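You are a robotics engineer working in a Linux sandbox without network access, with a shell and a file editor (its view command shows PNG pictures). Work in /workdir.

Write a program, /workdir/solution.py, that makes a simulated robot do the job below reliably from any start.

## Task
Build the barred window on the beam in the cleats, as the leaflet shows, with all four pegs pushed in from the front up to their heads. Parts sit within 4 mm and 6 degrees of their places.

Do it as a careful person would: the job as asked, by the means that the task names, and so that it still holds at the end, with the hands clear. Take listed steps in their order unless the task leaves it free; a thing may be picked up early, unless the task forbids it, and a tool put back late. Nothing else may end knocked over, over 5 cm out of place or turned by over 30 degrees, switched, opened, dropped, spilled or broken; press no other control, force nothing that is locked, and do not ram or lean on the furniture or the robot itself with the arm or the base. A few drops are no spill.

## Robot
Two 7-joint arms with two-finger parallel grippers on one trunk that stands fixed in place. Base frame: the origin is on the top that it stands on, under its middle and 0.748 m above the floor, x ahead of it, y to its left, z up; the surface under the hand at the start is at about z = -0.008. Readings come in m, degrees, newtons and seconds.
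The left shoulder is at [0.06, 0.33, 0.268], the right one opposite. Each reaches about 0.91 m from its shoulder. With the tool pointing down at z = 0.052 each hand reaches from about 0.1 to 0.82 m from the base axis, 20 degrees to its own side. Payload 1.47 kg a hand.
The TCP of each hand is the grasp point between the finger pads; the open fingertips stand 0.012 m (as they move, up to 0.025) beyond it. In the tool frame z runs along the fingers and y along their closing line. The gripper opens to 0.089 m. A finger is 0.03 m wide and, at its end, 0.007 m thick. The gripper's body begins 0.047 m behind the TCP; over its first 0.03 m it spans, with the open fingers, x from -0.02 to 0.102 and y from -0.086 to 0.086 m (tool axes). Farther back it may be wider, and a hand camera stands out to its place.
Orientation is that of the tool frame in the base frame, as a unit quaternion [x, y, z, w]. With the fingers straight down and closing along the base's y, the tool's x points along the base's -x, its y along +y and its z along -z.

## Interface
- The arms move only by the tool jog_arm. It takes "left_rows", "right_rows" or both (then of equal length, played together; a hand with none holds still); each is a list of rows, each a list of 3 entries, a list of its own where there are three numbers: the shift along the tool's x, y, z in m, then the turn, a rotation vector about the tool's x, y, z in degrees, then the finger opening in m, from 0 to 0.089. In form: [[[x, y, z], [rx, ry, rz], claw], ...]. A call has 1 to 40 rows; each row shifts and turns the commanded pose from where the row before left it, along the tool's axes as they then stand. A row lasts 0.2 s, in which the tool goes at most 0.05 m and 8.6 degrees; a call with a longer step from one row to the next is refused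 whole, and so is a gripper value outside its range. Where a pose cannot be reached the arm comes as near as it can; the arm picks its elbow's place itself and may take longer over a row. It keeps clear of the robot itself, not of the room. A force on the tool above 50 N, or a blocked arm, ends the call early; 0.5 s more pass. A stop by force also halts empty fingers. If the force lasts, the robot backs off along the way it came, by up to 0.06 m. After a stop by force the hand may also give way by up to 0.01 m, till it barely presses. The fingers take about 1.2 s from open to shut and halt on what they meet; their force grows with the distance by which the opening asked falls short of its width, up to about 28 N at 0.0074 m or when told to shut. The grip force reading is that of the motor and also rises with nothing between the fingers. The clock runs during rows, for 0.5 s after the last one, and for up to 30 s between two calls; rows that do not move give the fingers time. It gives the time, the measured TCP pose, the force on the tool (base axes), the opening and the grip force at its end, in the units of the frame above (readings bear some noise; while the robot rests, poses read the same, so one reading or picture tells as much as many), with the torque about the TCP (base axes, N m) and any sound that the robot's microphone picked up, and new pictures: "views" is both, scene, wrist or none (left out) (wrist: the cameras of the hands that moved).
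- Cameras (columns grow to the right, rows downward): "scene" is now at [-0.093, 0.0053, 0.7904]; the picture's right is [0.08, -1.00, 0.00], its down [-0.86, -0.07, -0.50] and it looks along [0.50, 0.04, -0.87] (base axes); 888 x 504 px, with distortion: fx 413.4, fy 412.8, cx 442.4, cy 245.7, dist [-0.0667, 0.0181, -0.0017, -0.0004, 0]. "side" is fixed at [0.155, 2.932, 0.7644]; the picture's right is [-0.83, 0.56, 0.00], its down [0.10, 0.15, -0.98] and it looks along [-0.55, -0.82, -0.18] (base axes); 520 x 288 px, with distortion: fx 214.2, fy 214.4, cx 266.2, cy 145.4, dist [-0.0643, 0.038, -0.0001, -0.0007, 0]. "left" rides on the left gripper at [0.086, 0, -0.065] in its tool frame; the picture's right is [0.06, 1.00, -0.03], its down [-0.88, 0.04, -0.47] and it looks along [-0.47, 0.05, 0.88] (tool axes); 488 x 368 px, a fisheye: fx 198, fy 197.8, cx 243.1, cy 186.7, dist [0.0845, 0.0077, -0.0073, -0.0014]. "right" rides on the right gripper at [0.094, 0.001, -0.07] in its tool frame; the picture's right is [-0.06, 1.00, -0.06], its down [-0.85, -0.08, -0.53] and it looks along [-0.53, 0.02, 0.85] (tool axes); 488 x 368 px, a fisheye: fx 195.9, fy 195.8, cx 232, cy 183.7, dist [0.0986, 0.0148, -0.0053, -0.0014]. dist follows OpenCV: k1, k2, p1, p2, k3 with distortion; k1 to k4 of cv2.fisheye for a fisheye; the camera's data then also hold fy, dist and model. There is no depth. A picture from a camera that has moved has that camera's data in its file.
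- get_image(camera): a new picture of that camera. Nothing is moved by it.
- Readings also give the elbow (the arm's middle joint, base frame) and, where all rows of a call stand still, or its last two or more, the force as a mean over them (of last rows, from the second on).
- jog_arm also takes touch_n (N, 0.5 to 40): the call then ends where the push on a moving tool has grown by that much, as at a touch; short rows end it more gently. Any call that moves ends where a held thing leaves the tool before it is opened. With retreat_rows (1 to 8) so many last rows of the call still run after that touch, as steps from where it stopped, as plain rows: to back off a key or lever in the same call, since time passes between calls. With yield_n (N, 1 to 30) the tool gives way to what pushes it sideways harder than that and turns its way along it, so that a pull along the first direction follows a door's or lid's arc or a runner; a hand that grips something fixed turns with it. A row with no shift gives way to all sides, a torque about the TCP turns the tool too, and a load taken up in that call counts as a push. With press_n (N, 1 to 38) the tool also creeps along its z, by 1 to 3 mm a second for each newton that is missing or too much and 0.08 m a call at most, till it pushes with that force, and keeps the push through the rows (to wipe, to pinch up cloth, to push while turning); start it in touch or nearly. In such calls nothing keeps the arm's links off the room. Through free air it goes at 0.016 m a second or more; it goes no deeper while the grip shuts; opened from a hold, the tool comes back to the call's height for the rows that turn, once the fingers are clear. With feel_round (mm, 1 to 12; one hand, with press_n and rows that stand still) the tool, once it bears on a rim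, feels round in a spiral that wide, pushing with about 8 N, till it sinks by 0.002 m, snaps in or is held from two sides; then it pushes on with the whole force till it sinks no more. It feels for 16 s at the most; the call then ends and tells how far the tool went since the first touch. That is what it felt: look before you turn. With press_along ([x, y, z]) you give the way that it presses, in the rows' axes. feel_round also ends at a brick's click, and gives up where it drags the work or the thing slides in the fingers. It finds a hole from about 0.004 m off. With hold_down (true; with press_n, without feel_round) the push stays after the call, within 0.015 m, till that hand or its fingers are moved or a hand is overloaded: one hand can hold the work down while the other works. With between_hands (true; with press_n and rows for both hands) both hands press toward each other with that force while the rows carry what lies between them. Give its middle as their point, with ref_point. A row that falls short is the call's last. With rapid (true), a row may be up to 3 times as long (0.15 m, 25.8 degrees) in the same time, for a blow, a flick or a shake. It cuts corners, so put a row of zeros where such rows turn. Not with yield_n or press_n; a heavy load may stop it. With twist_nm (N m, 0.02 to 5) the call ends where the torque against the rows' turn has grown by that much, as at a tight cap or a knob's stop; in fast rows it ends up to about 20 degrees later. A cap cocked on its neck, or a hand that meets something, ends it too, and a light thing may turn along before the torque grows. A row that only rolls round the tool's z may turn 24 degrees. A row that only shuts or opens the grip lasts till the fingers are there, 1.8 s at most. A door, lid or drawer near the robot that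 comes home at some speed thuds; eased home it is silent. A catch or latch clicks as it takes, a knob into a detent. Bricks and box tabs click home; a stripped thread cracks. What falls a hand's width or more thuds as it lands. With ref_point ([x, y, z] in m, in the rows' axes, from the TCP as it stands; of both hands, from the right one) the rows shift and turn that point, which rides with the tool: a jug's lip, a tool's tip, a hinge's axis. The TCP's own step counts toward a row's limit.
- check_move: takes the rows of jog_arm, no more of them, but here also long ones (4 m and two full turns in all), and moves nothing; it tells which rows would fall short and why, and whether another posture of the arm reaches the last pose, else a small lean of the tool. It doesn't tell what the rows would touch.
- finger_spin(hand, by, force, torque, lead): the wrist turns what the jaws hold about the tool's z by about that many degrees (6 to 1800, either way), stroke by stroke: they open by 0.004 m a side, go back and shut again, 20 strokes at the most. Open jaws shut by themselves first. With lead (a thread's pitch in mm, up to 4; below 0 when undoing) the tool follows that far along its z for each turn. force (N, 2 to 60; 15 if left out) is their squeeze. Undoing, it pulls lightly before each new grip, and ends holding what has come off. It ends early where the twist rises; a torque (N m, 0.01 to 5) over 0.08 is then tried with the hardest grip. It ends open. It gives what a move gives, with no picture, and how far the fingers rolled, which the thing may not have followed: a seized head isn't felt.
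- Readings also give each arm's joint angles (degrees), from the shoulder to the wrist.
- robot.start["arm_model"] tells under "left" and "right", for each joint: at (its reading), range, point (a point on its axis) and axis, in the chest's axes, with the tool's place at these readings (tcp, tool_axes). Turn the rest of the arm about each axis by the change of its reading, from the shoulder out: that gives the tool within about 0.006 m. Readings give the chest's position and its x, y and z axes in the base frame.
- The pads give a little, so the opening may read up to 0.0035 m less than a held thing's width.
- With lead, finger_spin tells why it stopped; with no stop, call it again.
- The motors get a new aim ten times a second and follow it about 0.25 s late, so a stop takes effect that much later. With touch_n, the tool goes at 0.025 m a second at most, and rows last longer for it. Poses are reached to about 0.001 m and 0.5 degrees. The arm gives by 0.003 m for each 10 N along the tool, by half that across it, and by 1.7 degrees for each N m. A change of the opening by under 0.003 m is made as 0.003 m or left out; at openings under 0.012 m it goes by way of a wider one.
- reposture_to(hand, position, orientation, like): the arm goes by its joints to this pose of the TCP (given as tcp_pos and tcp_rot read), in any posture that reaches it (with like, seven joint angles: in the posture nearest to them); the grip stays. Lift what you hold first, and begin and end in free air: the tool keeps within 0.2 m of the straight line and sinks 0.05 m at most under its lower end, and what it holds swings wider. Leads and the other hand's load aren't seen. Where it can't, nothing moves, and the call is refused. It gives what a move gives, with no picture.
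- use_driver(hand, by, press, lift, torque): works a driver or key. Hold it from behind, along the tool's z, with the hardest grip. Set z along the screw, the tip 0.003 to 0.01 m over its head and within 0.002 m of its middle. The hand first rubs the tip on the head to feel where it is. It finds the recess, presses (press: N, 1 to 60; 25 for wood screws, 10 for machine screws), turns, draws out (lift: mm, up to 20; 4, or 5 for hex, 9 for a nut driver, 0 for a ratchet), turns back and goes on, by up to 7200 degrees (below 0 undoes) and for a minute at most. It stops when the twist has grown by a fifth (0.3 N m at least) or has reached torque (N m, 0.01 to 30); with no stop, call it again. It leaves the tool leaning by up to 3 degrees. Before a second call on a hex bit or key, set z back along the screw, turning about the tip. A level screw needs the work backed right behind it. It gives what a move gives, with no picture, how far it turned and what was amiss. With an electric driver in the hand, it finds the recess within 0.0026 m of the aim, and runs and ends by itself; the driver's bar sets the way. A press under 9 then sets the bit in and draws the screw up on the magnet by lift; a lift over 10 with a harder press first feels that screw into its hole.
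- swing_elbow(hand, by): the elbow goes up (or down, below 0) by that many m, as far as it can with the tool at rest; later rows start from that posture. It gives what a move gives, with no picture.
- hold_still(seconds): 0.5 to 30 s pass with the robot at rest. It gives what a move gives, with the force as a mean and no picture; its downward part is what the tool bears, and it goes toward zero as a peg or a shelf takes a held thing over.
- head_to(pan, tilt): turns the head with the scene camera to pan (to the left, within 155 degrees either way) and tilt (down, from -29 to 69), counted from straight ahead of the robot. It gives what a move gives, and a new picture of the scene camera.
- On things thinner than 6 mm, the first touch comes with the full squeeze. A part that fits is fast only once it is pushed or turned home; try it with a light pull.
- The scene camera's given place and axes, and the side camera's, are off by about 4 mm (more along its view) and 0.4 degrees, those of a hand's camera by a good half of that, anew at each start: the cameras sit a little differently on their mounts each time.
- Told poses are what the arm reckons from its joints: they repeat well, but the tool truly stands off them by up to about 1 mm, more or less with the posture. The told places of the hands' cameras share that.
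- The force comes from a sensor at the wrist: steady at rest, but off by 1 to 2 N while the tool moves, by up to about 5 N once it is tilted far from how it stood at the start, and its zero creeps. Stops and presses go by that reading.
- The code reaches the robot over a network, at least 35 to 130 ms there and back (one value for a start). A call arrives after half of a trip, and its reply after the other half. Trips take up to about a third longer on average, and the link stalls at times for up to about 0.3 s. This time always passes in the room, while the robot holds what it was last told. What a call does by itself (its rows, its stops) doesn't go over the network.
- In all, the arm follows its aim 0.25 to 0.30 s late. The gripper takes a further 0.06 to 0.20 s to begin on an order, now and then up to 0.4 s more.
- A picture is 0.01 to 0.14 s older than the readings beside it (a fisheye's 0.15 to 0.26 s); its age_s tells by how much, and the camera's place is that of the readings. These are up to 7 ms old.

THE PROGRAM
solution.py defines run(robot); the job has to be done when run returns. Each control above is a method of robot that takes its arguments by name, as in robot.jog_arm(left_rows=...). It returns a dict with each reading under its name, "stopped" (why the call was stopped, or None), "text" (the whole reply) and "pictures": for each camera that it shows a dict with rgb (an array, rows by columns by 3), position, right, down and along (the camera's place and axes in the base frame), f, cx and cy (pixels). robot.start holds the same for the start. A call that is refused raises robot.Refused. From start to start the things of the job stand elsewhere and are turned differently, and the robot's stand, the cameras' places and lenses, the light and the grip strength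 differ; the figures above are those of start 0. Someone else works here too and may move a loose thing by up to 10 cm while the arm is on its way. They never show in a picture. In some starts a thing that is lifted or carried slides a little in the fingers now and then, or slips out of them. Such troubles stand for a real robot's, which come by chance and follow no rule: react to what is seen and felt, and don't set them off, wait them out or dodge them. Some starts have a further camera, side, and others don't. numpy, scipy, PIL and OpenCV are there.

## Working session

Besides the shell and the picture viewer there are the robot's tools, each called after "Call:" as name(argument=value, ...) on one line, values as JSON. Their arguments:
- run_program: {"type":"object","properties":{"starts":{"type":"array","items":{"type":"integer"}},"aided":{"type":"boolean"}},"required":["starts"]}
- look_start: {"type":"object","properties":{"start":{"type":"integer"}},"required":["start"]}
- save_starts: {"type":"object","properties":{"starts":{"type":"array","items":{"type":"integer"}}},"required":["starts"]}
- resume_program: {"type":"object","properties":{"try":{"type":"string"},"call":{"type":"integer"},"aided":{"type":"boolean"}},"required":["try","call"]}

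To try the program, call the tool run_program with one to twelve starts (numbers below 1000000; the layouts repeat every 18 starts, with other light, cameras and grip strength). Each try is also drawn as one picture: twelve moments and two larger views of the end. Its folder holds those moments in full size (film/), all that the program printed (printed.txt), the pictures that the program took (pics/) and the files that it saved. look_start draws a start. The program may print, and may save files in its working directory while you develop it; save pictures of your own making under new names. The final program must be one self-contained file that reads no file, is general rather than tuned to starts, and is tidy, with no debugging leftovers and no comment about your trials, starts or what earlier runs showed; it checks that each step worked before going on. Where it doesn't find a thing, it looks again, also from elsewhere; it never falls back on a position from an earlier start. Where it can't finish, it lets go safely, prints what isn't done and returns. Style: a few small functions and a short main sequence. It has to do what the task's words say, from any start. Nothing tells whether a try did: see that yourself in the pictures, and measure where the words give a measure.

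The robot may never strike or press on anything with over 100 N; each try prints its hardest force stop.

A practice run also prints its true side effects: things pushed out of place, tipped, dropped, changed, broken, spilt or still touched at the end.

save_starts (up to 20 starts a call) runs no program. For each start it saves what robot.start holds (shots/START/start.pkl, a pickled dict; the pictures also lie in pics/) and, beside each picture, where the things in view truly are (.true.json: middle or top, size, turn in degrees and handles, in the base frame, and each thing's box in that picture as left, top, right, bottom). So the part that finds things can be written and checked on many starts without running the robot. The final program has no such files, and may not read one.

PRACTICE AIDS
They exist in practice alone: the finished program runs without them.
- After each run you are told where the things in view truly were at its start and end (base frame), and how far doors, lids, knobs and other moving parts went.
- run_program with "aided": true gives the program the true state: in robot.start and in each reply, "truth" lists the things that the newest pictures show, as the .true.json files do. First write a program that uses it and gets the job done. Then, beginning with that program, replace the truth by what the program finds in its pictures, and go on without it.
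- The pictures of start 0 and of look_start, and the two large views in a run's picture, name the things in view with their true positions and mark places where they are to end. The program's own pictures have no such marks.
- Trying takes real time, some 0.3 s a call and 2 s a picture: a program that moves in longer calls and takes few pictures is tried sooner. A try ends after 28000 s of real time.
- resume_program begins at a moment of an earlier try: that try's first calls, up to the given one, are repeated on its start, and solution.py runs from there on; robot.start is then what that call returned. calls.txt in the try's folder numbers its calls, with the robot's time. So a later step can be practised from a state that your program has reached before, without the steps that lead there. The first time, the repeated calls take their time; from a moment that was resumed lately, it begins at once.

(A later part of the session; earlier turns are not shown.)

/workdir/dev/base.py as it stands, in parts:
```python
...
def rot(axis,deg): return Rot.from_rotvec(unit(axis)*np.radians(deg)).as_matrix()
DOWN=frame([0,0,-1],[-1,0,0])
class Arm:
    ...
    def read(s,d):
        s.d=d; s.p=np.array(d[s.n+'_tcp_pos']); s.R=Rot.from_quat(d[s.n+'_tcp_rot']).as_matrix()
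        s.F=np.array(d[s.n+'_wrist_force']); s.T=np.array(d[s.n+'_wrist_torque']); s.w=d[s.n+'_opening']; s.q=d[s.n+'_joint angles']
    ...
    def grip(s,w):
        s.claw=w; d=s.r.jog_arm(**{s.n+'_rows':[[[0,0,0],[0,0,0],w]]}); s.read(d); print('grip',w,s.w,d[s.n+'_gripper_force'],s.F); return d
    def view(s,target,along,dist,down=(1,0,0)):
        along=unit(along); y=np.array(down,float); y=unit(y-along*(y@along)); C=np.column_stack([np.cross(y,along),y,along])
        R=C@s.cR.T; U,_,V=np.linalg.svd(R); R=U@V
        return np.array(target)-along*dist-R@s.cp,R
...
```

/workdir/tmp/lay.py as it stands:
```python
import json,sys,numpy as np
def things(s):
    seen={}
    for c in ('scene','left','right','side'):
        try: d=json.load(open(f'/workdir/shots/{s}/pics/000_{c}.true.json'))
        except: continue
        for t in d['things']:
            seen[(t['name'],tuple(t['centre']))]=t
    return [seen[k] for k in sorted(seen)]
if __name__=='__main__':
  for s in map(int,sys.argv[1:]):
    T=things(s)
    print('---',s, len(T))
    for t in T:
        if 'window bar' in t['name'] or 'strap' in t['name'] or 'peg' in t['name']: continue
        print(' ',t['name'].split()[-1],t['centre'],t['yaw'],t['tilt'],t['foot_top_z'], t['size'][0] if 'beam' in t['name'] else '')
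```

```bash
cd /workdir; python3 tmp/lay.py 12 30 48 66 0 18 8 26 14 32 6 24; python3 -c "
import pickle, numpy as np
np.set_printoptions(precision=3,suppress=True)
for s in list(range(18,36))+[48,66]:
    d=pickle.load(open(f'shots/{s}/start.pkl','rb'))
    p=d['pictures']
    print(s,list(p),d.get('head pan, tilt'),p['scene']['position'],d['left_tcp_pos'],d['right_tcp_pos'])
"
```

```text
--- 12 16
  collar [0.16, -0.373, 0.012] 17.0 0 [-0.009, 0.034] 
  collar [0.26, -0.103, 0.021] 91.0 0 [0.0, 0.042] 
  collar [0.294, -0.26, 0.021] -47.0 0 [0.0, 0.042] 
  collar [0.406, -0.361, 0.021] 139.0 0 [0.0, 0.042] 
  beam [0.424, 0.051, 0.019] 100.0 0 [0.0, 0.039] 0.4
  post [0.423, -0.196, 0.102] -6.0 0 [0.0, 0.204] 
  post [0.561, -0.289, 0.017] 109.0 90 [0.0, 0.035] 
--- 30 16
  collar [0.16, -0.373, 0.012] 17.0 0 [-0.009, 0.034] 
  collar [0.26, -0.103, 0.021] 91.0 0 [0.0, 0.042] 
  collar [0.294, -0.26, 0.021] -47.0 0 [0.0, 0.042] 
  collar [0.406, -0.361, 0.021] 139.0 0 [0.0, 0.042] 
  beam [0.424, 0.051, 0.019] 100.0 0 [0.0, 0.039] 0.4
  post [0.423, -0.196, 0.102] -6.0 0 [0.0, 0.204] 
  post [0.561, -0.289, 0.017] 109.0 90 [0.0, 0.035] 
--- 48 16
  collar [0.16, -0.373, 0.012] 17.0 0 [-0.009, 0.034] 
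  collar [0.26, -0.103, 0.021] 91.0 0 [0.0, 0.042] 
  collar [0.294, -0.26, 0.021] -47.0 0 [0.0, 0.042] 
  collar [0.406, -0.361, 0.021] 139.0 0 [0.0, 0.042] 
  beam [0.424, 0.051, 0.019] 100.0 0 [0.0, 0.039] 0.4
  post [0.423, -0.196, 0.102] -6.0 0 [0.0, 0.204] 
  post [0.561, -0.289, 0.017] 109.0 90 [0.0, 0.035] 
--- 66 16
  collar [0.159, -0.373, 0.012] 17.0 0 [-0.009, 0.034] 
  collar [0.26, -0.103, 0.021] 91.0 0 [0.0, 0.042] 
  collar [0.294, -0.26, 0.021] -47.0 0 [0.0, 0.042] 
  collar [0.406, -0.361, 0.021] 139.0 0 [0.0, 0.042] 
  beam [0.424, 0.051, 0.019] 100.0 0 [0.0, 0.039] 0.4
  post [0.423, -0.196, 0.102] -6.0 0 [0.0, 0.204] 
  post [0.561, -0.289, 0.017] 109.0 90 [0.0, 0.035] 
--- 0 16
  collar [0.186, -0.09, 0.013] 59.0 0 [-0.008, 0.033] 
  collar [0.226, -0.157, 0.021] -131.0 0 [0.001, 0.042] 
  collar [0.245, -0.309, 0.021] -7.0 0 [0.001, 0.042] 
  collar [0.29, -0.33, 0.021] -52.0 0 [0.001, 0.042] 
  beam [0.381, 0.06, 0.019] 99.0 0 [0.001, 0.038] 0.381
  post [0.41, -0.361, 0.014] 97.0 89 [-0.008, 0.035] 
  post [0.457, -0.246, 0.098] -16.0 0 [0.001, 0.196] 
--- 18 16
  collar [0.186, -0.09, 0.013] 59.0 0 [-0.008, 0.033] 
  collar [0.226, -0.157, 0.021] -131.0 0 [0.001, 0.042] 
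  collar [0.245, -0.309, 0.021] -7.0 0 [0.001, 0.042] 
  collar [0.29, -0.33, 0.021] -52.0 0 [0.001, 0.042] 
  beam [0.381, 0.06, 0.019] 99.0 0 [0.001, 0.038] 0.381
  post [0.41, -0.361, 0.014] 97.0 89 [-0.008, 0.035] 
  post [0.457, -0.246, 0.098] -16.0 0 [0.001, 0.196] 
--- 8 16
  collar [0.065, 0.099, 0.021] 64.0 0 [-0.001, 0.043] 
  collar [0.21, -0.197, 0.03] -80.0 0 [0.008, 0.051] 
  collar [0.227, -0.001, 0.03] 89.0 0 [0.008, 0.051] 
  collar [0.244, -0.127, 0.03] -129.0 0 [0.008, 0.051] 
  beam [0.431, 0.216, 0.028] 88.0 0 [0.008, 0.047] 0.404
  post [0.354, -0.213, 0.111] 18.0 0 [0.008, 0.215] 
  post [0.373, -0.156, 0.062] 99.0 113 [-0.003, 0.128] 
--- 26 16
  collar [0.065, 0.099, 0.021] 64.0 0 [-0.001, 0.043] 
  collar [0.21, -0.197, 0.03] -80.0 0 [0.008, 0.051] 
  collar [0.227, -0.001, 0.03] 89.0 0 [0.008, 0.051] 
  collar [0.244, -0.127, 0.03] -129.0 0 [0.008, 0.051] 
  beam [0.431, 0.216, 0.028] 88.0 0 [0.008, 0.047] 0.404
  post [0.354, -0.213, 0.111] 18.0 0 [0.008, 0.215] 
  post [0.373, -0.156, 0.062] 99.0 113 [-0.003, 0.128] 
--- 14 16
  collar [0.176, -0.081, 0.012] 103.0 0 [-0.008, 0.032] 
  collar [0.238, -0.349, 0.012] -109.0 0 [-0.008, 0.032] 
  collar [0.27, -0.159, 0.02] -172.0 0 [0.0, 0.041] 
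  collar [0.343, -0.292, 0.02] 79.0 0 [0.0, 0.041] 
  beam [0.383, 0.103, 0.018] 96.0 0 [0.0, 0.037] 0.381
  post [0.329, -0.147, 0.051] 82.0 71 [-0.006, 0.108] 
  post [0.425, -0.252, 0.049] 125.0 90 [0.026, 0.072] 
--- 32 16
  collar [0.176, -0.081, 0.012] 103.0 0 [-0.008, 0.032] 
  collar [0.238, -0.349, 0.012] -109.0 0 [-0.008, 0.032] 
  collar [0.27, -0.159, 0.02] -172.0 0 [0.0, 0.041] 
  collar [0.343, -0.292, 0.02] 79.0 0 [0.0, 0.041] 
  beam [0.383, 0.103, 0.018] 96.0 0 [0.0, 0.037] 0.381
  post [0.329, -0.147, 0.051] 82.0 71 [-0.006, 0.108] 
  post [0.425, -0.252, 0.049] 125.0 90 [0.026, 0.072] 
--- 6 16
  collar [0.022, -0.164, 0.021] 34.0 0 [-0.001, 0.042] 
  collar [0.066, -0.136, 0.021] -89.0 0 [-0.001, 0.042] 
  collar [0.102, -0.039, 0.021] 98.0 0 [-0.001, 0.042] 
  collar [0.148, 0.048, 0.021] 160.0 0 [-0.001, 0.042] 
  beam [0.398, 0.062, 0.019] 57.0 0 [-0.001, 0.038] 0.399
  post [0.168, -0.124, 0.102] 113.0 0 [-0.001, 0.204] 
  post [0.24, -0.256, 0.017] -105.0 90 [-0.001, 0.035] 
--- 24 16
  collar [0.022, -0.164, 0.021] 34.0 0 [-0.001, 0.042] 
  collar [0.066, -0.136, 0.021] -89.0 0 [-0.001, 0.042] 
  collar [0.102, -0.039, 0.021] 98.0 0 [-0.001, 0.042] 
  collar [0.148, 0.048, 0.021] 160.0 0 [-0.001, 0.042] 
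  beam [0.398, 0.062, 0.019] 57.0 0 [-0.001, 0.038] 0.399
  post [0.168, -0.124, 0.102] 113.0 0 [-0.001, 0.204] 
  post [0.24, -0.256, 0.017] -105.0 90 [-0.001, 0.035] 
18 ['scene', 'right', 'left', 'side'] [7.5, 61.2] [-0.095  0.009  0.789] [0.3675, 0.1345, 0.3035] [0.3777, -0.2683, 0.3485]
19 ['scene', 'right', 'left', 'side'] [21.9, 62.9] [-0.101  0.024  0.787] [0.2643, 0.6746, 0.2832] [0.3888, -0.0404, 0.3127]
20 ['scene', 'right', 'left', 'side'] [-16.8, 57.7] [-0.093 -0.02   0.793] [0.4994, -0.0236, 0.2619] [0.4091, -0.4932, 0.3338]
21 ['scene', 'right', 'left', 'side'] [-0.9, 58.4] [-0.091 -0.001  0.792] [0.3734, 0.1187, 0.3492] [0.339, -0.1962, 0.3708]
22 ['scene', 'right', 'left', 'side'] [6.3, 64.2] [-0.098  0.007  0.786] [0.3935, 0.2429, 0.2921] [0.5366, -0.0718, 0.2686]
23 ['scene', 'right', 'left', 'side'] [-19.8, 59.5] [-0.096 -0.023  0.791] [0.4624, -0.0172, 0.3331] [0.3529, -0.3753, 0.3482]
24 ['scene', 'right', 'left', 'side'] None [0.733 3.905 0.784] [0.3508, 0.3026, 0.3726] [0.5156, -0.0767, 0.2636]
25 ['scene', 'right', 'left', 'side'] [-28.2, 59.4] [-0.1   -0.032  0.791] [0.3863, -0.061, 0.3097] [0.0682, -0.7302, 0.2822]
26 ['scene', 'right', 'left', 'side'] [18.1, 60.9] [-0.097  0.021  0.789] [0.3969, 0.5205, 0.3229] [0.3178, 0.039, 0.3803]
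27 ['scene', 'right', 'left', 'side'] [-22.8, 55.3] [-0.093 -0.028  0.796] [0.3856, -0.0696, 0.3455] [0.3699, -0.5524, 0.3829]
28 ['scene', 'right', 'left', 'side'] None [1.179 2.17  1.577] [0.4625, -0.0238, 0.3195] [0.5493, -0.3301, 0.3197]
29 ['scene', 'right', 'left', 'side'] [-26.5, 55.9] [-0.096 -0.032  0.795] [0.4628, -0.0031, 0.3357] [0.3788, -0.4338, 0.3666]
30 ['scene', 'right', 'left', 'side'] [1.7, 58.6] [-0.091  0.002  0.792] [0.3712, 0.1247, 0.3489] [0.3734, -0.2723, 0.364]
31 ['scene', 'right', 'left', 'side'] None [-0.742  3.053  1.461] [0.4238, 0.1859, 0.28] [0.4079, -0.219, 0.3312]
32 ['scene', 'right', 'left', 'side'] [9.9, 62.2] [-0.095  0.011  0.785] [0.4331, 0.1641, 0.294] [0.3758, -0.1103, 0.3531]
33 ['scene', 'right', 'left', 'side'] None [0.104 2.992 1.551] [0.3784, 0.1006, 0.3071] [0.4664, -0.2341, 0.2677]
34 ['scene', 'right', 'left', 'side'] [-45.4, 52.9] [-0.107 -0.053  0.799] [0.3882, -0.0507, 0.2926] [0.0684, -0.7306, 0.3209]
35 ['scene', 'right', 'left', 'side'] None [-0.579  3.464  0.854] [0.2013, 0.7055, 0.3584] [0.3901, 0.0343, 0.3127]
48 ['scene', 'right', 'left', 'side'] [6.8, 60.2] [-0.093  0.008  0.79 ] [0.3752, 0.113, 0.3336] [0.3855, -0.2563, 0.3196]
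66 ['scene', 'right', 'left', 'side'] [3.9, 60.1] [-0.093  0.005  0.79 ] [0.3715, 0.124, 0.3444] [0.3428, -0.1897, 0.3455]
```

```bash
cd /workdir; cat > dev/v0.py <<'E'
import numpy as np, cv2, json
from scipy.spatial.transform import Rotation as Rot
from scipy.optimize import least_squares
from scipy import ndimage as ndi
np.set_printoptions(precision=4,suppress=True,linewidth=160)
def load(f):
    d=json.load(open(f[:-4]+'.json')); d['rgb']=cv2.imread(f)[...,::-1].copy(); return d
class V:
    def __init__(s,d):
        s.d=d; s.rgb=d['rgb']; s.p0=np.array(d['position']); s.R0=Rot.from_matrix(np.column_stack([d['right'],d['down'],d['along']])).as_matrix()
        s.fix(np.zeros(6)); s.img=cv2.GaussianBlur(np.log(s.rgb.astype(np.float32)+12),(0,0),0.6); s.lin=cv2.GaussianBlur(s.rgb.astype(np.float32),(0,0),0.6)
    def fix(s,c):
        s.p=s.p0+s.R0@c[:3]; s.R=s.R0@Rot.from_rotvec(c[3:]).as_matrix()
    def proj(s,P):
        q=(P-s.p)@s.R; r=np.hypot(q[...,0],q[...,1])+1e-12; th=np.arctan2(r,q[...,2]); t2=th*th; k=s.d['dist']
        g=th*(1+t2*(k[0]+t2*(k[1]+t2*(k[2]+t2*k[3]))))/r
        return np.stack([s.d['f']*g*q[...,0]+s.d['cx'],s.d['fy']*g*q[...,1]+s.d['cy']],-1)
    def rect(s,o,ex,ey,w,h,res):
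        a,b=np.meshgrid((np.arange(int(w/res))+.5)*res-w/2,h/2-(np.arange(int(h/res))+.5)*res)
        uv=s.proj(np.array(o)+a[...,None]*np.array(ex)+b[...,None]*np.array(ey)).astype(np.float32)
        return cv2.remap(s.rgb,uv[...,0],uv[...,1],cv2.INTER_CUBIC)
def grid(im,w,h,res,step=0.02):
    im=im.copy()
    for a in np.arange(-int(w/2/step),int(w/2/step)+1)*step:
        x=int((a+w/2)/res); cv2.line(im,(x,0),(x,8),(0,255,255),1); cv2.putText(im,'%d'%round(a*1000),(x-12,20),0,0.35,(0,255,255),1)
        for b in np.arange(-int(h/2/step),int(h/2/step)+1)*step:
            y=int((h/2-b)/res); cv2.circle(im,(x,y),1,(0,255,255),-1)
    for b in np.arange(-int(h/2/step),int(h/2/step)+1)*step:
        y=int((h/2-b)/res); cv2.putText(im,'%d'%round(b*1000),(2,y+4),0,0.35,(0,255,255),1)
    return im
def save(f,im): cv2.imwrite(f,np.ascontiguousarray(im[...,::-1]))
E
cat > tmp/t.py <<'E'
import sys; sys.path.insert(0,'dev')
from v0 import *
a=np.radians(12.2); ex=np.array([np.sin(a),-np.cos(a),0]); ey=np.array([np.cos(a),np.sin(a),0])
ims=[]
for n in ('008_left','001_left','021_right'):
    v=V(load(f'runs/003_start12/pics/{n}.png'))
    ims.append(grid(v.rect([0.34,0.03,0.039],ex,ey,0.6,0.16,0.0004),0.6,0.16,0.0004))
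save('tmp/a.png',np.vstack(ims))
E
python3 tmp/t.py; python3 -c "import torch" ; python3 -c "import mujoco"; pip list 2>/dev/null | head -40
```

```text
Traceback (most recent call last):
  File "<string>", line 1, in <module>
    import torch
ModuleNotFoundError: No module named 'torch'
```

View /workdir/tmp/a.png

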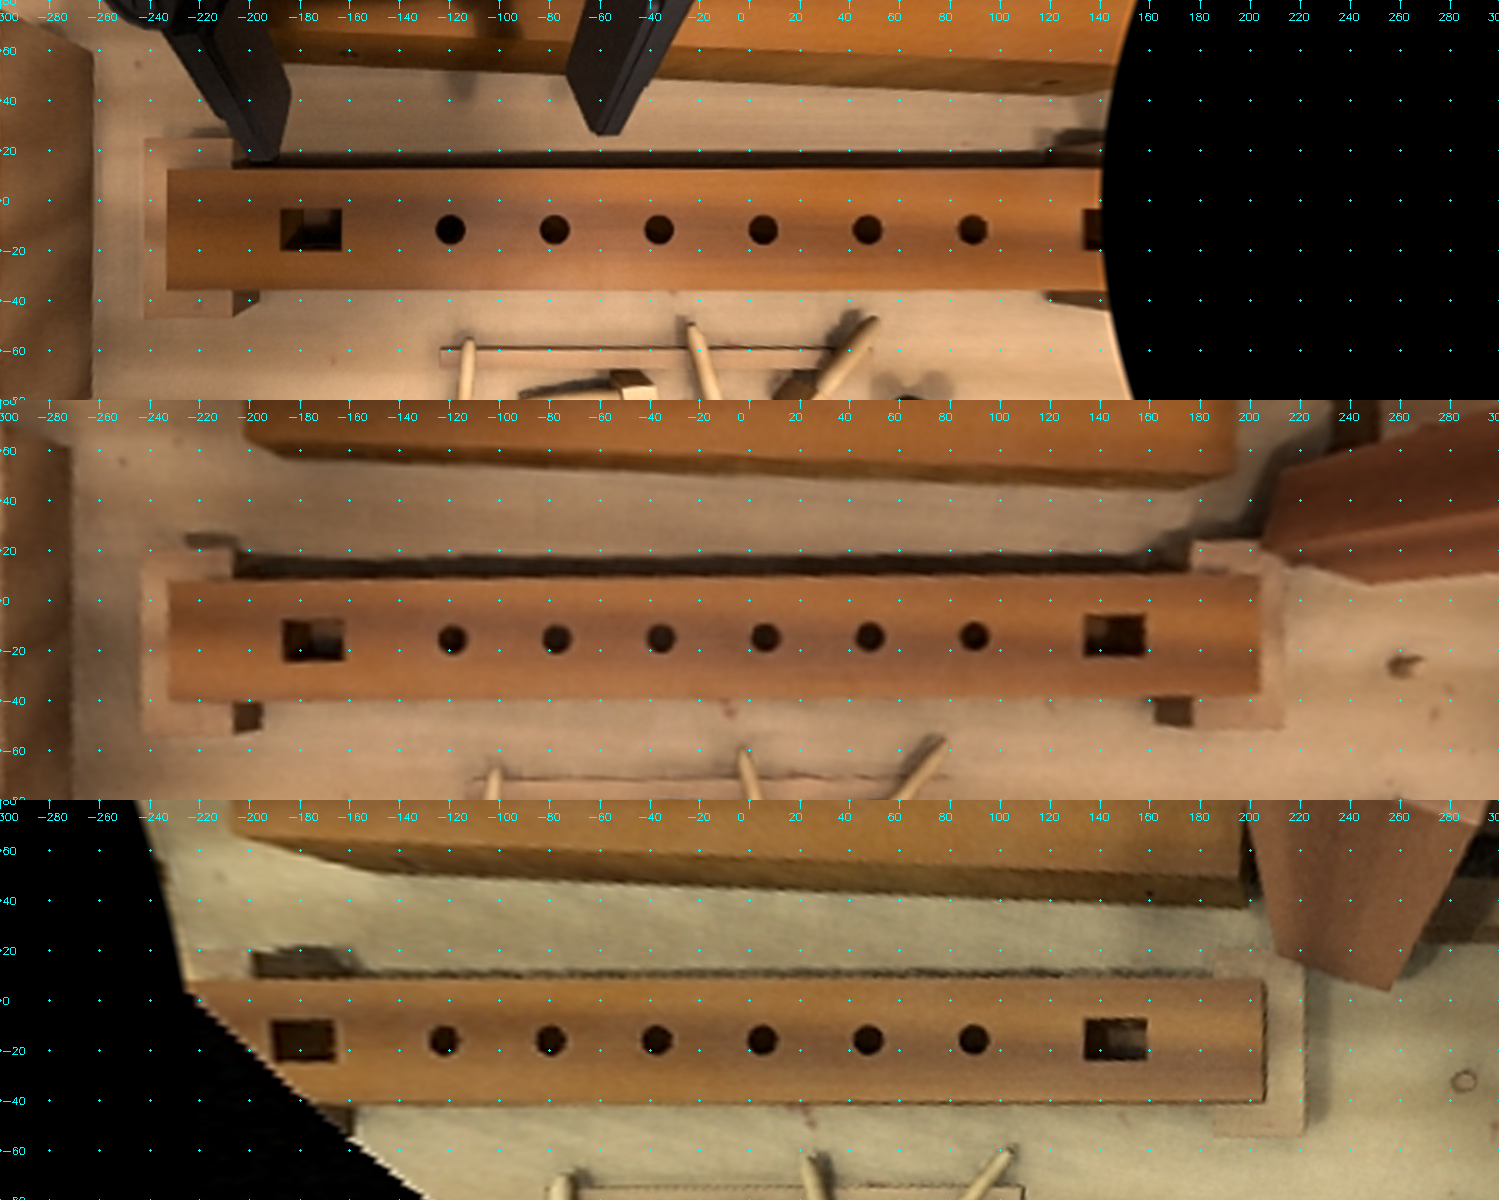

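```bash
cd /workdir; cat >> dev/base.py <<'E'
class Arm2(Arm):
    def __init__(s,robot,name):
        Arm.__init__(s,robot,name); s.pc=s.p.copy(); s.Rc=DOWN.copy() if np.abs(s.R-DOWN).max()<0.02 else s.R.copy()
    def go(s,p,R=None,step=0.045,wait=0,**k):
        R=s.Rc if R is None else R; p=np.array(p,float)
        s.p,s.R=s.pc,s.Rc
        rows=s.rows([(p,R)],step)+[[[0,0,0],[0,0,0],s.claw]]*wait
        d=s.r.jog_arm(**{s.n+'_rows':rows},**k); s.read(d)
        print(s.n,'go',p,'err',((s.p-p)*1000).round(1),'rot',np.degrees(Rot.from_matrix(s.R@R.T).as_rotvec()).round(2),'F',s.F,'T',s.T,'w',s.w,'q',s.q,d['stopped'],d['time_s'],[l for l in d['text'].split('\n') if 'sound' in l or 'heard' in l or 'felt' in l])
        if d['stopped']:
            u=p-s.pc; L=np.linalg.norm(u)
            s.pc=s.pc+u*((s.p-s.pc)@u)/L**2 if L>1e-6 else s.p
            if np.abs(s.R-R).max()>0.03: R=s.R
        else: s.pc=p
        s.Rc=R
        return d
Z=np.array([0,0,1.])
E
cat dev/base.py > solution.py; cat >> solution.py <<'E'
def run(robot):
    L=Arm2(robot,'left'); Rr=Arm2(robot,'right')
    f=np.array([np.cos(np.radians(12.3)),np.sin(np.radians(12.3)),0]); u=np.array([-f[1],f[0],0])
    c=np.array([0.34,0.03,0.039])-0.013*f+0.015*u
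    D=rot(Z,12.3)@DOWN
    Rr.go([0.35,-0.45,0.35],rot(Z,-30)@DOWN)
    for a,b,h,yaw,tilt in ((0,0.06,0.12,0,0),(0.13,0.03,0.06,0,0),(0.13,-0.05,0.03,0,20),(-0.08,0.03,0.06,0,0),(0,0,0.08,70,0),(0,0,0.08,140,0),(0,0,0.08,-50,0)):
        p=c+u*a+f*b+Z*h; R=rot(Z,yaw)@D@rot([0,1,0],-tilt)
        L.go(p,R,views='wrist')
        for i in range(2):
            L.go(L.pc+p-L.p,R@L.R.T@L.Rc)
            print('   residual',((L.p-p)*1000).round(1),np.degrees(Rot.from_matrix(L.R@R.T).as_rotvec()).round(2))
    # peg
    L.go([0.222,0.118,0.08],D)
    L.go([0.26,0.125,0.03],D,views='wrist')
    L.go([0.222,0.118,0.08],D)
    L.go([0.222,0.118,0.08],rot(Z,-70)@D)
    L.go([0.222,0.118,0.035],rot(Z,-70)@D,views='wrist')
    L.go([0.222,0.118,0.1])
    # strap
    L.go([0.451,0.22,0.1],D)
    L.go([0.52,0.235,0.05],D,views='wrist')
    L.go([0.45,0.2,0.26],D)
    # bar
    L.go([0.323,0.355,0.25],rot(Z,30)@D)
    L.grip(0.03)
    L.go([0.323,0.355,0.178],views='wrist')
    L.grip(0)
    L.go([0.323,0.355,0.38],views='wrist')
    L.go([0.30,0.0,0.42],rot(Z,0)@D,views='wrist')
    Rr.go([0.30,-0.2,0.3],rot(Z,0)@DOWN)
    Rr.go([0.30,-0.2,0.3],rot(Z,70)@DOWN)
    Rr.go(*Rr.view([0.30,0.0,0.25],[0.34,0.94,0],0.15,down=Z),views='wrist')
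    L.go([0.323,0.355,0.42],rot(Z,30)@D)
    L.go([0.323,0.355,0.225],views='wrist')
    L.go([0.323,0.355,0.178],touch_n=10,views='wrist')
    L.grip(0.03)
    L.go([0.323,0.355,0.3])
    # post top
    Rr.go([0.3,-0.2,0.33])
    Rr.go([0.35,-0.2,0.33],DOWN)
    for az,el in ((-6,0.05),(39,0.3),(75,0.05),(-6,2)):
        al=[np.cos(np.radians(az)),np.sin(np.radians(az)),-el]
        p,R=Rr.view([0.423,-0.196,0.19],al,0.14,down=Z if el<1 else (1,0,0))
        Rr.go(p+Z*0.03,R); Rr.go(p,R,views='wrist'); Rr.go(p+Z*0.03,R)
    Rr.go([0.35,-0.3,0.33],DOWN)
    # top beam
    L.grip(0.08)
    L.go([0.424,0.051,0.2],rot(Z,-80)@DOWN)
    L.go([0.424,0.051,0.035],views='wrist')
    L.grip(0)
    L.go([0.424,0.051,0.45],views='wrist')
    Rr.go(*Rr.view([0.44,-0.08,0.42],[0.6,0.3,0.5],0.2,down=Z),views='both')
    L.go([0.424,0.051,0.05])
    L.go([0.424,0.051,0.03],touch_n=5)
    L.grip(0.08)
    L.go([0.424,0.051,0.2])
E
```

```text
(no output)
```

Call:
run_program(starts=[12], aided=true)

```text
start 12: the program ran to its end; ended at 117 s after 70 calls; force stops 0; side effects: none; picture: runs/005_start12/film.png
truly, at the start (base frame, m): teak window post middle [0.423, -0.196, 0.102], turned -6.0 degrees; teak window post middle [0.561, -0.289, 0.017], turned 109.0 degrees; grey window bar middle [0.185, 0.395, 0.097], turned 31.0 degrees; grey window bar middle [0.247, 0.409, 0.097], turned 9.0 degrees; grey window bar middle [0.309, 0.422, 0.097], turned -34.0 degrees; grey window bar middle [0.199, 0.329, 0.097], turned 77.0 degrees; grey window bar middle [0.261, 0.342, 0.097], turned 57.0 degrees; grey window bar middle [0.323, 0.355, 0.097], turned -174.0 degrees; black bar collar middle [0.294, -0.26, 0.021], turned -47.0 degrees; black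 bar collar middle [0.26, -0.103, 0.021], turned 91.0 degrees; black tie strap middle [0.451, 0.22, 0.016], turned 108.0 degrees; black bar collar middle [0.16, -0.373, 0.012], turned 17.0 degrees; black bar collar middle [0.406, -0.361, 0.021], turned 139.0 degrees; black tie strap middle [0.515, -0.066, 0.016], turned -75.0 degrees; teak top beam middle [0.424, 0.051, 0.019], turned 100.0 degrees; bamboo peg middle [0.222, 0.118, 0.007], turned -83.0 degrees
truly, at the end (base frame, m): teak window post middle [0.423, -0.196, 0.102], turned -6.0 degrees; teak window post middle [0.561, -0.289, 0.017], turned 109.0 degrees; grey window bar middle [0.185, 0.395, 0.097], turned 31.0 degrees; grey window bar middle [0.247, 0.409, 0.097], turned 9.0 degrees; grey window bar middle [0.309, 0.422, 0.097], turned -34.0 degrees; grey window bar middle [0.199, 0.329, 0.097], turned 77.0 degrees; grey window bar middle [0.261, 0.342, 0.097], turned 57.0 degrees; grey window bar middle [0.323, 0.355, 0.097], turned -174.0 degrees; black bar collar middle [0.294, -0.26, 0.021], turned -47.0 degrees; black bar collar middle [0.26, -0.103, 0.021], turned 91.0 degrees; black tie strap middle [0.451, 0.22, 0.016], turned 108.0 degrees; black bar collar middle [0.16, -0.373, 0.012], turned 17.0 degrees; black tie strap middle [0.515, -0.066, 0.016], turned -75.0 degrees; teak top beam middle [0.424, 0.051, 0.019], turned 100.0 degrees; bamboo peg middle [0.222, 0.118, 0.007], turned -83.0 degrees; bamboo peg middle [0.236, 0.061, 0.006], turned 20.0 degrees
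F [-0.5  0.4 -0.2] T [-0.01 -0.05 -0.07] w 0.089 q [78.8, -96.8, -80.1, 163.7, -87.8, 46.9, -175.7] None 84.4 []
right go [ 0.4111 -0.2312  0.2636] err [-11.7  78.4 -15. ] rot [ -4.34   2.83 -12.75] F [-0.5  0.5 -0.2] T [-0.02 -0.06 -0.08] w 0.089 q [83.9, -103.9, -72.2, 161.8, -85.1, 56.7, -174.2] None 86.1 []
right go [ 0.4429 -0.1908  0.2735] err [ -3.2  72.1 -19.3] rot [ -4.14   2.69 -12.81] F [ 0.4 -0.1 -0.2] T [ 0.01  0.05 -0.01] w 0.089 q [135.4, -39.0, -83.0, 105.9, -37.4, 94.7, -107.9] None 89.1 []
right go [ 0.4429 -0.1908  0.2435] err [ -5.5  69.9 -19.4] rot [ -4.37   2.81 -12.7 ] F [0.  0.4 0. ] T [-0.04  0.01  0.  ] w 0.089 q [135.0, -40.2, -84.8, 110.0, -39.0, 91.1, -106.9] None 89.9 []
right go [ 0.4429 -0.1908  0.2735] err [ -3.7  71.6 -19.5] rot [ -4.26   2.81 -12.7 ] F [ 0.3  0.1 -0.1] T [-0.01  0.04 -0.01] w 0.089 q [135.3, -38.7, -83.1, 106.0, -37.2, 94.7, -108.1] None 90.8 []
right go [ 0.35 -0.3   0.33] err [-21.4  98.5  -7.2] rot [ -4.13   2.41 -12.98] F [0.1 0.1 0. ] T [-0.02  0.01  0.  ] w 0.089 q [100.9, -55.6, -44.2, 126.5, -34.4, 102.6, -100.4] None 92.2 []
grip 0.08 0.0803 0.0 [0.3 0.  0.1]
left go [0.424 0.051 0.2  ] err [-19.1   4.3  52.9] rot [-0.1   0.24 -7.89] F [0.1 0.  0.2] T [0.01 0.03 0.  ] w 0.0803 q [-70.5, -77.0, 62.3, 113.2, 66.0, 109.4, 81.2] None 97.4 []
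left go [0.424 0.051 0.035] err [-19.2   4.7  53.1] rot [-0.01  0.16 -7.73] F [0.3 0.  0. ] T [ 0.01  0.05 -0.01] w 0.0803 q [-62.6, -60.8, 90.5, 127.9, 66.4, 72.4, 85.6] None 99.2 []
grip 0 0.0 22.4 [0.2 0.  0.1]
left go [0.424 0.051 0.45 ] err [-19.    4.5  53.6] rot [ 0.07  0.09 -7.73] F [0.5 0.1 0.2] T [-0.02  0.06  0.  ] w 0.0 q [-80.8, -33.1, 74.5, 62.5, 37.8, 121.2, 105.0] None 104.0 []
right go [ 0.3455 -0.1246  0.3941] err [ 20.1  99.9 -21.6] rot [ -3.97   2.91 -12.5 ] F [-0.9  0.4 -0.4] T [ 0.02 -0.06 -0.07] w 0.089 q [96.0, -33.7, -21.2, 157.9, -114.8, 81.0, -57.5] None 107.0 []
left go [0.424 0.051 0.05 ] err [-19.1   4.7  54. ] rot [ 0.07  0.09 -7.73] F [-0.1  0.   0.3] T [ 0.01 -0.01 -0.01] w 0.0 q [-31.2, 16.1, 70.6, 132.1, -21.9, 44.8, 146.9] None 111.0 []
left go [0.424 0.051 0.03 ] err [-19.    4.7  54.1] rot [ 0.22  0.26 -7.73] F [0.2 0.  0.3] T [0.   0.03 0.  ] w 0.0 q [-26.4, 19.0, 65.3, 132.6, -26.0, 42.5, 149.8] None 112.4 []
grip 0.08 0.08 0.0 [0.1 0.1 0.3]
left go [0.424 0.051 0.2  ] err [-19.4   4.4  54. ] rot [ 0.    0.   -7.73] F [ 0.2 -0.1  0.5] T [0.   0.03 0.  ] w 0.08 q [-68.0, 18.2, 113.4, 119.1, -17.8, 69.3, 145.3] None 116.6 []
```

```bash
cd /workdir; sed -e 's/F \[.*w 0[.0-9]* //' runs/005_start12/printed.txt | head -68 | cut -c1-200
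```

```text
right go [ 0.35 -0.45  0.35] err [0.3 0.6 0.6] rot [-0.11  0.03 -0.13] q [57.3, -58.6, -43.3, 122.3, -37.2, 104.3, -129.3] None 2.3 []
left go [0.3827 0.0547 0.159 ] err [-0.9 -0.3 -0.4] rot [ 0.35 -0.08  0.22] q [56.4, -3.6, -15.6, 132.9, -1.5, 50.7, -125.7] None 4.1 []
left go [0.3837 0.0549 0.1594] err [-0.1 -0.1  0.3] rot [ 0.01 -0.11 -0.02] q [56.3, -3.7, -15.8, 132.9, -1.1, 50.4, -126.8] None 5.0 []
   residual [0.9 0.1 0.7] [-0.34 -0.04 -0.24]
left go [0.3828 0.0548 0.1587] err [ 0.2 -0.   0. ] rot [ 0.35 -0.08  0.19] q [56.3, -3.5, -15.7, 132.8, -1.4, 50.7, -125.9] None 5.8 []
   residual [ 0.3  0.1 -0.3] [0.34 0.04 0.22]
left go [0.3257 0.1753 0.099 ] err [-0.3  0.2 -0.3] rot [0.  0.  0.1] q [51.2, -20.3, -22.6, 159.5, -11.9, 40.0, -128.5] None 7.2 []
left go [0.326  0.1751 0.0993] err [-0.6 -0.4  0.5] rot [0.11 0.01 0.2 ] q [51.3, -20.2, -22.4, 159.3, -11.8, 40.2, -128.4] None 8.0 []
   residual [-0.3 -0.6  0.8] [0.11 0.01 0.1 ]
left go [0.3264 0.1757 0.0985] err [-0.2  0.2  0.1] rot [0.22 0.14 0.31] q [51.2, -20.0, -22.6, 159.3, -11.9, 40.0, -128.6] None 8.8 []
   residual [ 0.5  0.6 -0.4] [0.1  0.13 0.1 ]
left go [0.2476 0.1583 0.069 ] err [-0.5 -0.2  0.5] rot [ 0.18 -0.14 -0.03] q [45.3, -31.2, 6.9, 177.8, -32.1, 27.9, -88.4] None 10.0 []
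left go [0.248  0.1584 0.0685] err [-0.7 -0.7  1.4] rot [0.09 0.04 0.02] q [45.5, -31.2, 6.5, 177.7, -31.8, 28.0, -88.9] None 10.8 []
   residual [-0.3 -0.6  0.9] [-0.1   0.17  0.05]
left go [0.2483 0.159  0.0676] err [-0.5  0.2  0.9] rot [-0.01  0.21  0.07] q [45.0, -31.0, 6.4, 177.8, -32.2, 27.5, -88.9] None 11.6 []
   residual [ 0.2  0.9 -0.5] [-0.1   0.17  0.05]
left go [ 0.3705 -0.0299  0.099 ] err [-0.3 -0.6 -0.3] rot [ 0.24 -0.09  0.22] q [49.3, 11.7, 0.1, 125.5, -0.2, 43.0, -118.0] None 13.6 []
left go [ 0.3707 -0.0293  0.0993] err [0.2 0.2 0.4] rot [-0.14  0.22 -0.15] q [48.7, 11.3, 0.2, 125.9, 0.7, 42.7, -119.6] None 14.4 []
   residual [0.4 0.8 0.7] [-0.38  0.3  -0.37]
left go [ 0.3703 -0.0301  0.0986] err [ 0.2 -0.3 -0. ] rot [0.1  0.13 0.07] q [49.2, 11.7, 0.1, 125.6, -0.3, 42.8, -118.0] None 15.2 []
   residual [ 0.  -0.5 -0.4] [ 0.24 -0.09  0.22]
left go [0.3241 0.0419 0.119 ] err [-0.3 -0.4  0. ] rot [-0.15  0.17 -0.17] q [49.1, -5.3, -1.6, 142.4, 0.2, 42.9, -50.5] None 17.6 []
left go [0.3244 0.0423 0.119 ] err [-0.5 -0.9  0.2] rot [-0.16  0.01  0.15] q [49.1, -5.4, -1.5, 142.6, -0.4, 42.6, -49.5] None 18.4 []
   residual [-0.2 -0.5  0.2] [-0.01 -0.16  0.32]
left go [0.3246 0.0428 0.1188] err [-0.8 -0.2  0.3] rot [ 0.18  0.31 -0.01] q [49.0, -5.1, -1.6, 142.1, -0.2, 43.5, -50.3] None 19.2 []
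   residual [-0.3  0.7  0.1] [ 0.35  0.3  -0.17]
left go [0.3241 0.0419 0.119 ] err [-0.1 -0.4  0.7] rot [0.14 0.08 0.16] q [44.3, -5.2, 3.2, 142.3, 0.4, 43.1, 19.7] None 21.6 []
left go [0.3242 0.0423 0.1183] err [-0.3 -0.8  0.3] rot [0.28 0.17 0.09] q [44.3, -5.1, 3.2, 142.3, 0.3, 42.9, 19.6] None 22.4 []
   residual [-0.2 -0.4 -0.4] [ 0.14  0.08 -0.07]
left go [0.3244 0.0427 0.1187] err [-0.4 -0.1  1. ] rot [-0.08  0.14  0.13] q [44.3, -5.7, 3.1, 142.9, 0.8, 42.5, 19.0] None 23.2 []
   residual [-0.1  0.7  0.7] [-0.36 -0.03  0.04]
left go [0.3241 0.0419 0.119 ] err [0.1 0.4 0.1] rot [-0.18  0.18  0.25] q [-21.6, -14.4, 68.8, 142.0, 19.4, 45.0, 175.1] None 28.3 []
left go [0.324  0.0415 0.1189] err [0.7 0.  0.5] rot [-0.03  0.25 -0.08] q [-23.2, -14.9, 70.5, 141.6, 19.8, 45.3, 174.5] None 29.1 []
   residual [ 0.6 -0.4  0.4] [ 0.15  0.07 -0.33]
left go [0.3234 0.0419 0.1185] err [0.1 0.6 0.5] rot [ 0.07  0.22 -0.3 ] q [-24.5, -16.7, 71.8, 141.8, 22.3, 45.9, 172.7] None 29.9 []
   residual [-0.6  0.6  0. ] [ 0.11 -0.04 -0.22]
left go [0.222 0.118 0.08 ] err [ 25.7 -18.4   9.5] rot [  0.02  -0.23 -12.53] q [-29.2, -91.4, 75.3, 154.6, 77.2, 97.3, 175.3] None 31.6 []
left go [0.26  0.125 0.03 ] err [-12.6 -25.5  59.6] rot [  0.11   0.01 -12.64] q [-29.4, -91.1, 75.2, 154.5, 77.0, 97.3, 175.2] None 32.4 []
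left go [0.222 0.118 0.08 ] err [-13.6 -17.1  60.4] rot [  0.13  -0.1  -12.64] q [-30.2, -106.6, 61.5, 153.9, 71.3, 117.1, 175.2] None 33.7 []
left go [0.222 0.118 0.08 ] err [-13.2 -17.5  59.6] rot [ -0.15   0.21 -12.67] q [-23.1, -93.0, 63.5, 154.9, 67.0, 103.9, 109.6] None 36.1 []
left go [0.222 0.118 0.035] err [-13.4 -17.2  60.3] rot [ -0.05   0.16 -12.51] q [-20.3, -95.3, 72.6, 158.4, 75.7, 101.5, 110.6] None 36.9 []
left go [0.222 0.118 0.1  ] err [-13.5 -17.   59.8] rot [ -0.1    0.06 -12.51] q [-24.5, -92.5, 59.6, 153.1, 63.6, 105.6, 109.2] None 37.9 []
left go [0.451 0.22  0.1  ] err [  3.9 -69.4  59.4] rot [ -0.25   0.2  -12.3 ] q [-73.6, -62.2, 78.7, 125.5, 61.1, 82.9, 160.0] None 40.6 []
left go [0.52  0.235 0.05 ] err [  5.  -83.9  59. ] rot [ -0.27   0.32 -12.41] q [-89.7, -64.1, 91.4, 114.4, 66.7, 78.8, 158.5] None 41.6 []
left go [0.45 0.2  0.26] err [ -1.4 -68.5  60.1] rot [  0.13  -0.1  -12.53] q [-74.0, -55.5, 63.8, 106.7, 48.8, 100.6, 166.8] None 43.2 []
left go [0.323 0.355 0.25 ] err [ 35.2 -45.   59.6] rot [ -0.15   0.07 -12.75] q [-76.3, -66.2, 44.3, 130.9, 41.2, 103.4, 166.2] None 45.0 []
grip 0.03 0.0294 0.1 [0.3 0.1 0.2]
left go [0.323 0.355 0.178] err [ 35.  -45.1  60.3] rot [ -0.04   0.11 -12.39] q [-73.9, -70.9, 51.3, 141.4, 47.9, 96.5, 165.3] None 47.6 []
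grip 0 0.0 22.7 [ 0.1 -0.1  0.3]
left go [0.323 0.355 0.38 ] err [ 35.4 -44.7  59.8] rot [  0.     0.   -12.39] q [-91.7, -60.0, 37.3, 104.7, 38.6, 122.6, 162.4] None 50.8 []
left go [0.3  0.   0.42] err [-25.3  21.   53.6] rot [ 0.23  0.02 -8.06] q [-87.2, -73.1, 24.5, 79.3, 72.0, 155.4, 175.1] None 52.8 []
right go [ 0.3 -0.2  0.3] err [-0.2 -1.2  0.3] rot [ 0.11 -0.11 -0.23] q [76.1, -51.6, -31.4, 138.8, -24.2, 88.3, -123.8] None 55.4 []
right go [ 0.3 -0.2  0.3] err [ 0.4 -0.7  0.2] rot [0.   0.   0.05] q [105.8, -70.2, -41.5, 135.7, -40.1, 104.4, -172.7] None 58.6 []
right go [ 0.281  -0.0455  0.2917] err [-0.9 -0.2  0.5] rot [-0.15  0.25  0.09] q [97.6, -96.8, -61.3, 171.0, -91.7, 46.9, -150.2] None 60.8 []
left go [0.323 0.355 0.42 ] err [22.6 15.7 53.4] rot [ 0.    0.   -7.75] q [-110.9, -59.8, 34.2, 97.1, 39.6, 130.4, 150.6] None 63.1 []
left go [0.323 0.355 0.225] err [22.1 15.1 53.2] rot [-0.15  0.07 -7.86] q [-102.4, -85.2, 44.6, 134.9, 51.3, 116.5, 145.8] None 64.7 []
left go [0.323 0.355 0.178] err [22.6 15.6 53.5] rot [-0.15  0.07 -7.86] q [-99.9, -90.2, 49.8, 141.5, 56.6, 114.0, 145.9] None 67.2 []
grip 0.03 0.0301 0.1 [0.4 0.1 0.2]
left go [0.323 0.355 0.3  ] err [23.  15.6 54.2] rot [-0.15  0.07 -7.75] q [-106.0, -76.1, 38.6, 122.2, 45.0, 121.1, 146.6] None 70.0 []
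right go [ 0.3  -0.2   0.33] err [ -9.   72.2 -16.7] rot [ 0.06  0.15 -0.14] q [79.2, -115.6, -56.0, 173.8, -67.1, 58.9, -175.1] None 71.2 []
right go [ 0.35 -0.2   0.33] err [ -8.7  71.6 -16.6] rot [-0.11  0.34 -0.23] q [94.4, -39.0, -42.9, 126.1, -25.2, 85.4, -119.0] None 74.0 []
right go [ 0.3864 -0.1898  0.2636] err [ -8.8  72.2 -16.3] rot [0.12 0.36 0.3 ] q [78.9, -33.0, -18.3, 156.9, -78.1, 65.7, -67.2] None 76.0 []
right go [ 0.3864 -0.1898  0.2336] err [ -9.3  71.4 -16.8] rot [-0.49  0.13 -0.28] q [78.3, -28.2, -18.9, 158.2, -80.8, 63.2, -61.6] None 77.0 []
right go [ 0.3864 -0.1898  0.2636] err [ -9.   71.6 -16.7] rot [-0.13  0.17  0.05] q [77.9, -32.5, -17.3, 156.8, -77.7, 65.5, -67.2] None 77.8 []
right go [ 0.4016 -0.2102  0.2712] err [ -9.2  71.7 -16.8] rot [-0.01  0.05 -0.02] q [75.5, -62.7, -49.3, 162.4, -76.4, 39.3, -138.1] None 79.6 []
right go [ 0.4016 -0.2102  0.2412] err [ -8.2  72.2 -16.3] rot [-0.12  0.06 -0.09] q [75.7, -59.6, -54.6, 164.1, -84.8, 35.1, -133.0] None 81.2 []
right go [ 0.4016 -0.2102  0.2712] err [ -8.5  71.9 -16.6] rot [-0.01  0.05 -0.02] q [75.5, -62.5, -49.2, 162.3, -76.4, 39.2, -138.0] None 82.0 []
right go [ 0.4111 -0.2312  0.2636] err [-12.2  79.3 -14. ] rot [ -4.25   2.95 -12.49] q [81.0, -94.9, -72.2, 161.9, -80.7, 47.8, -175.5] None 83.5 []
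```

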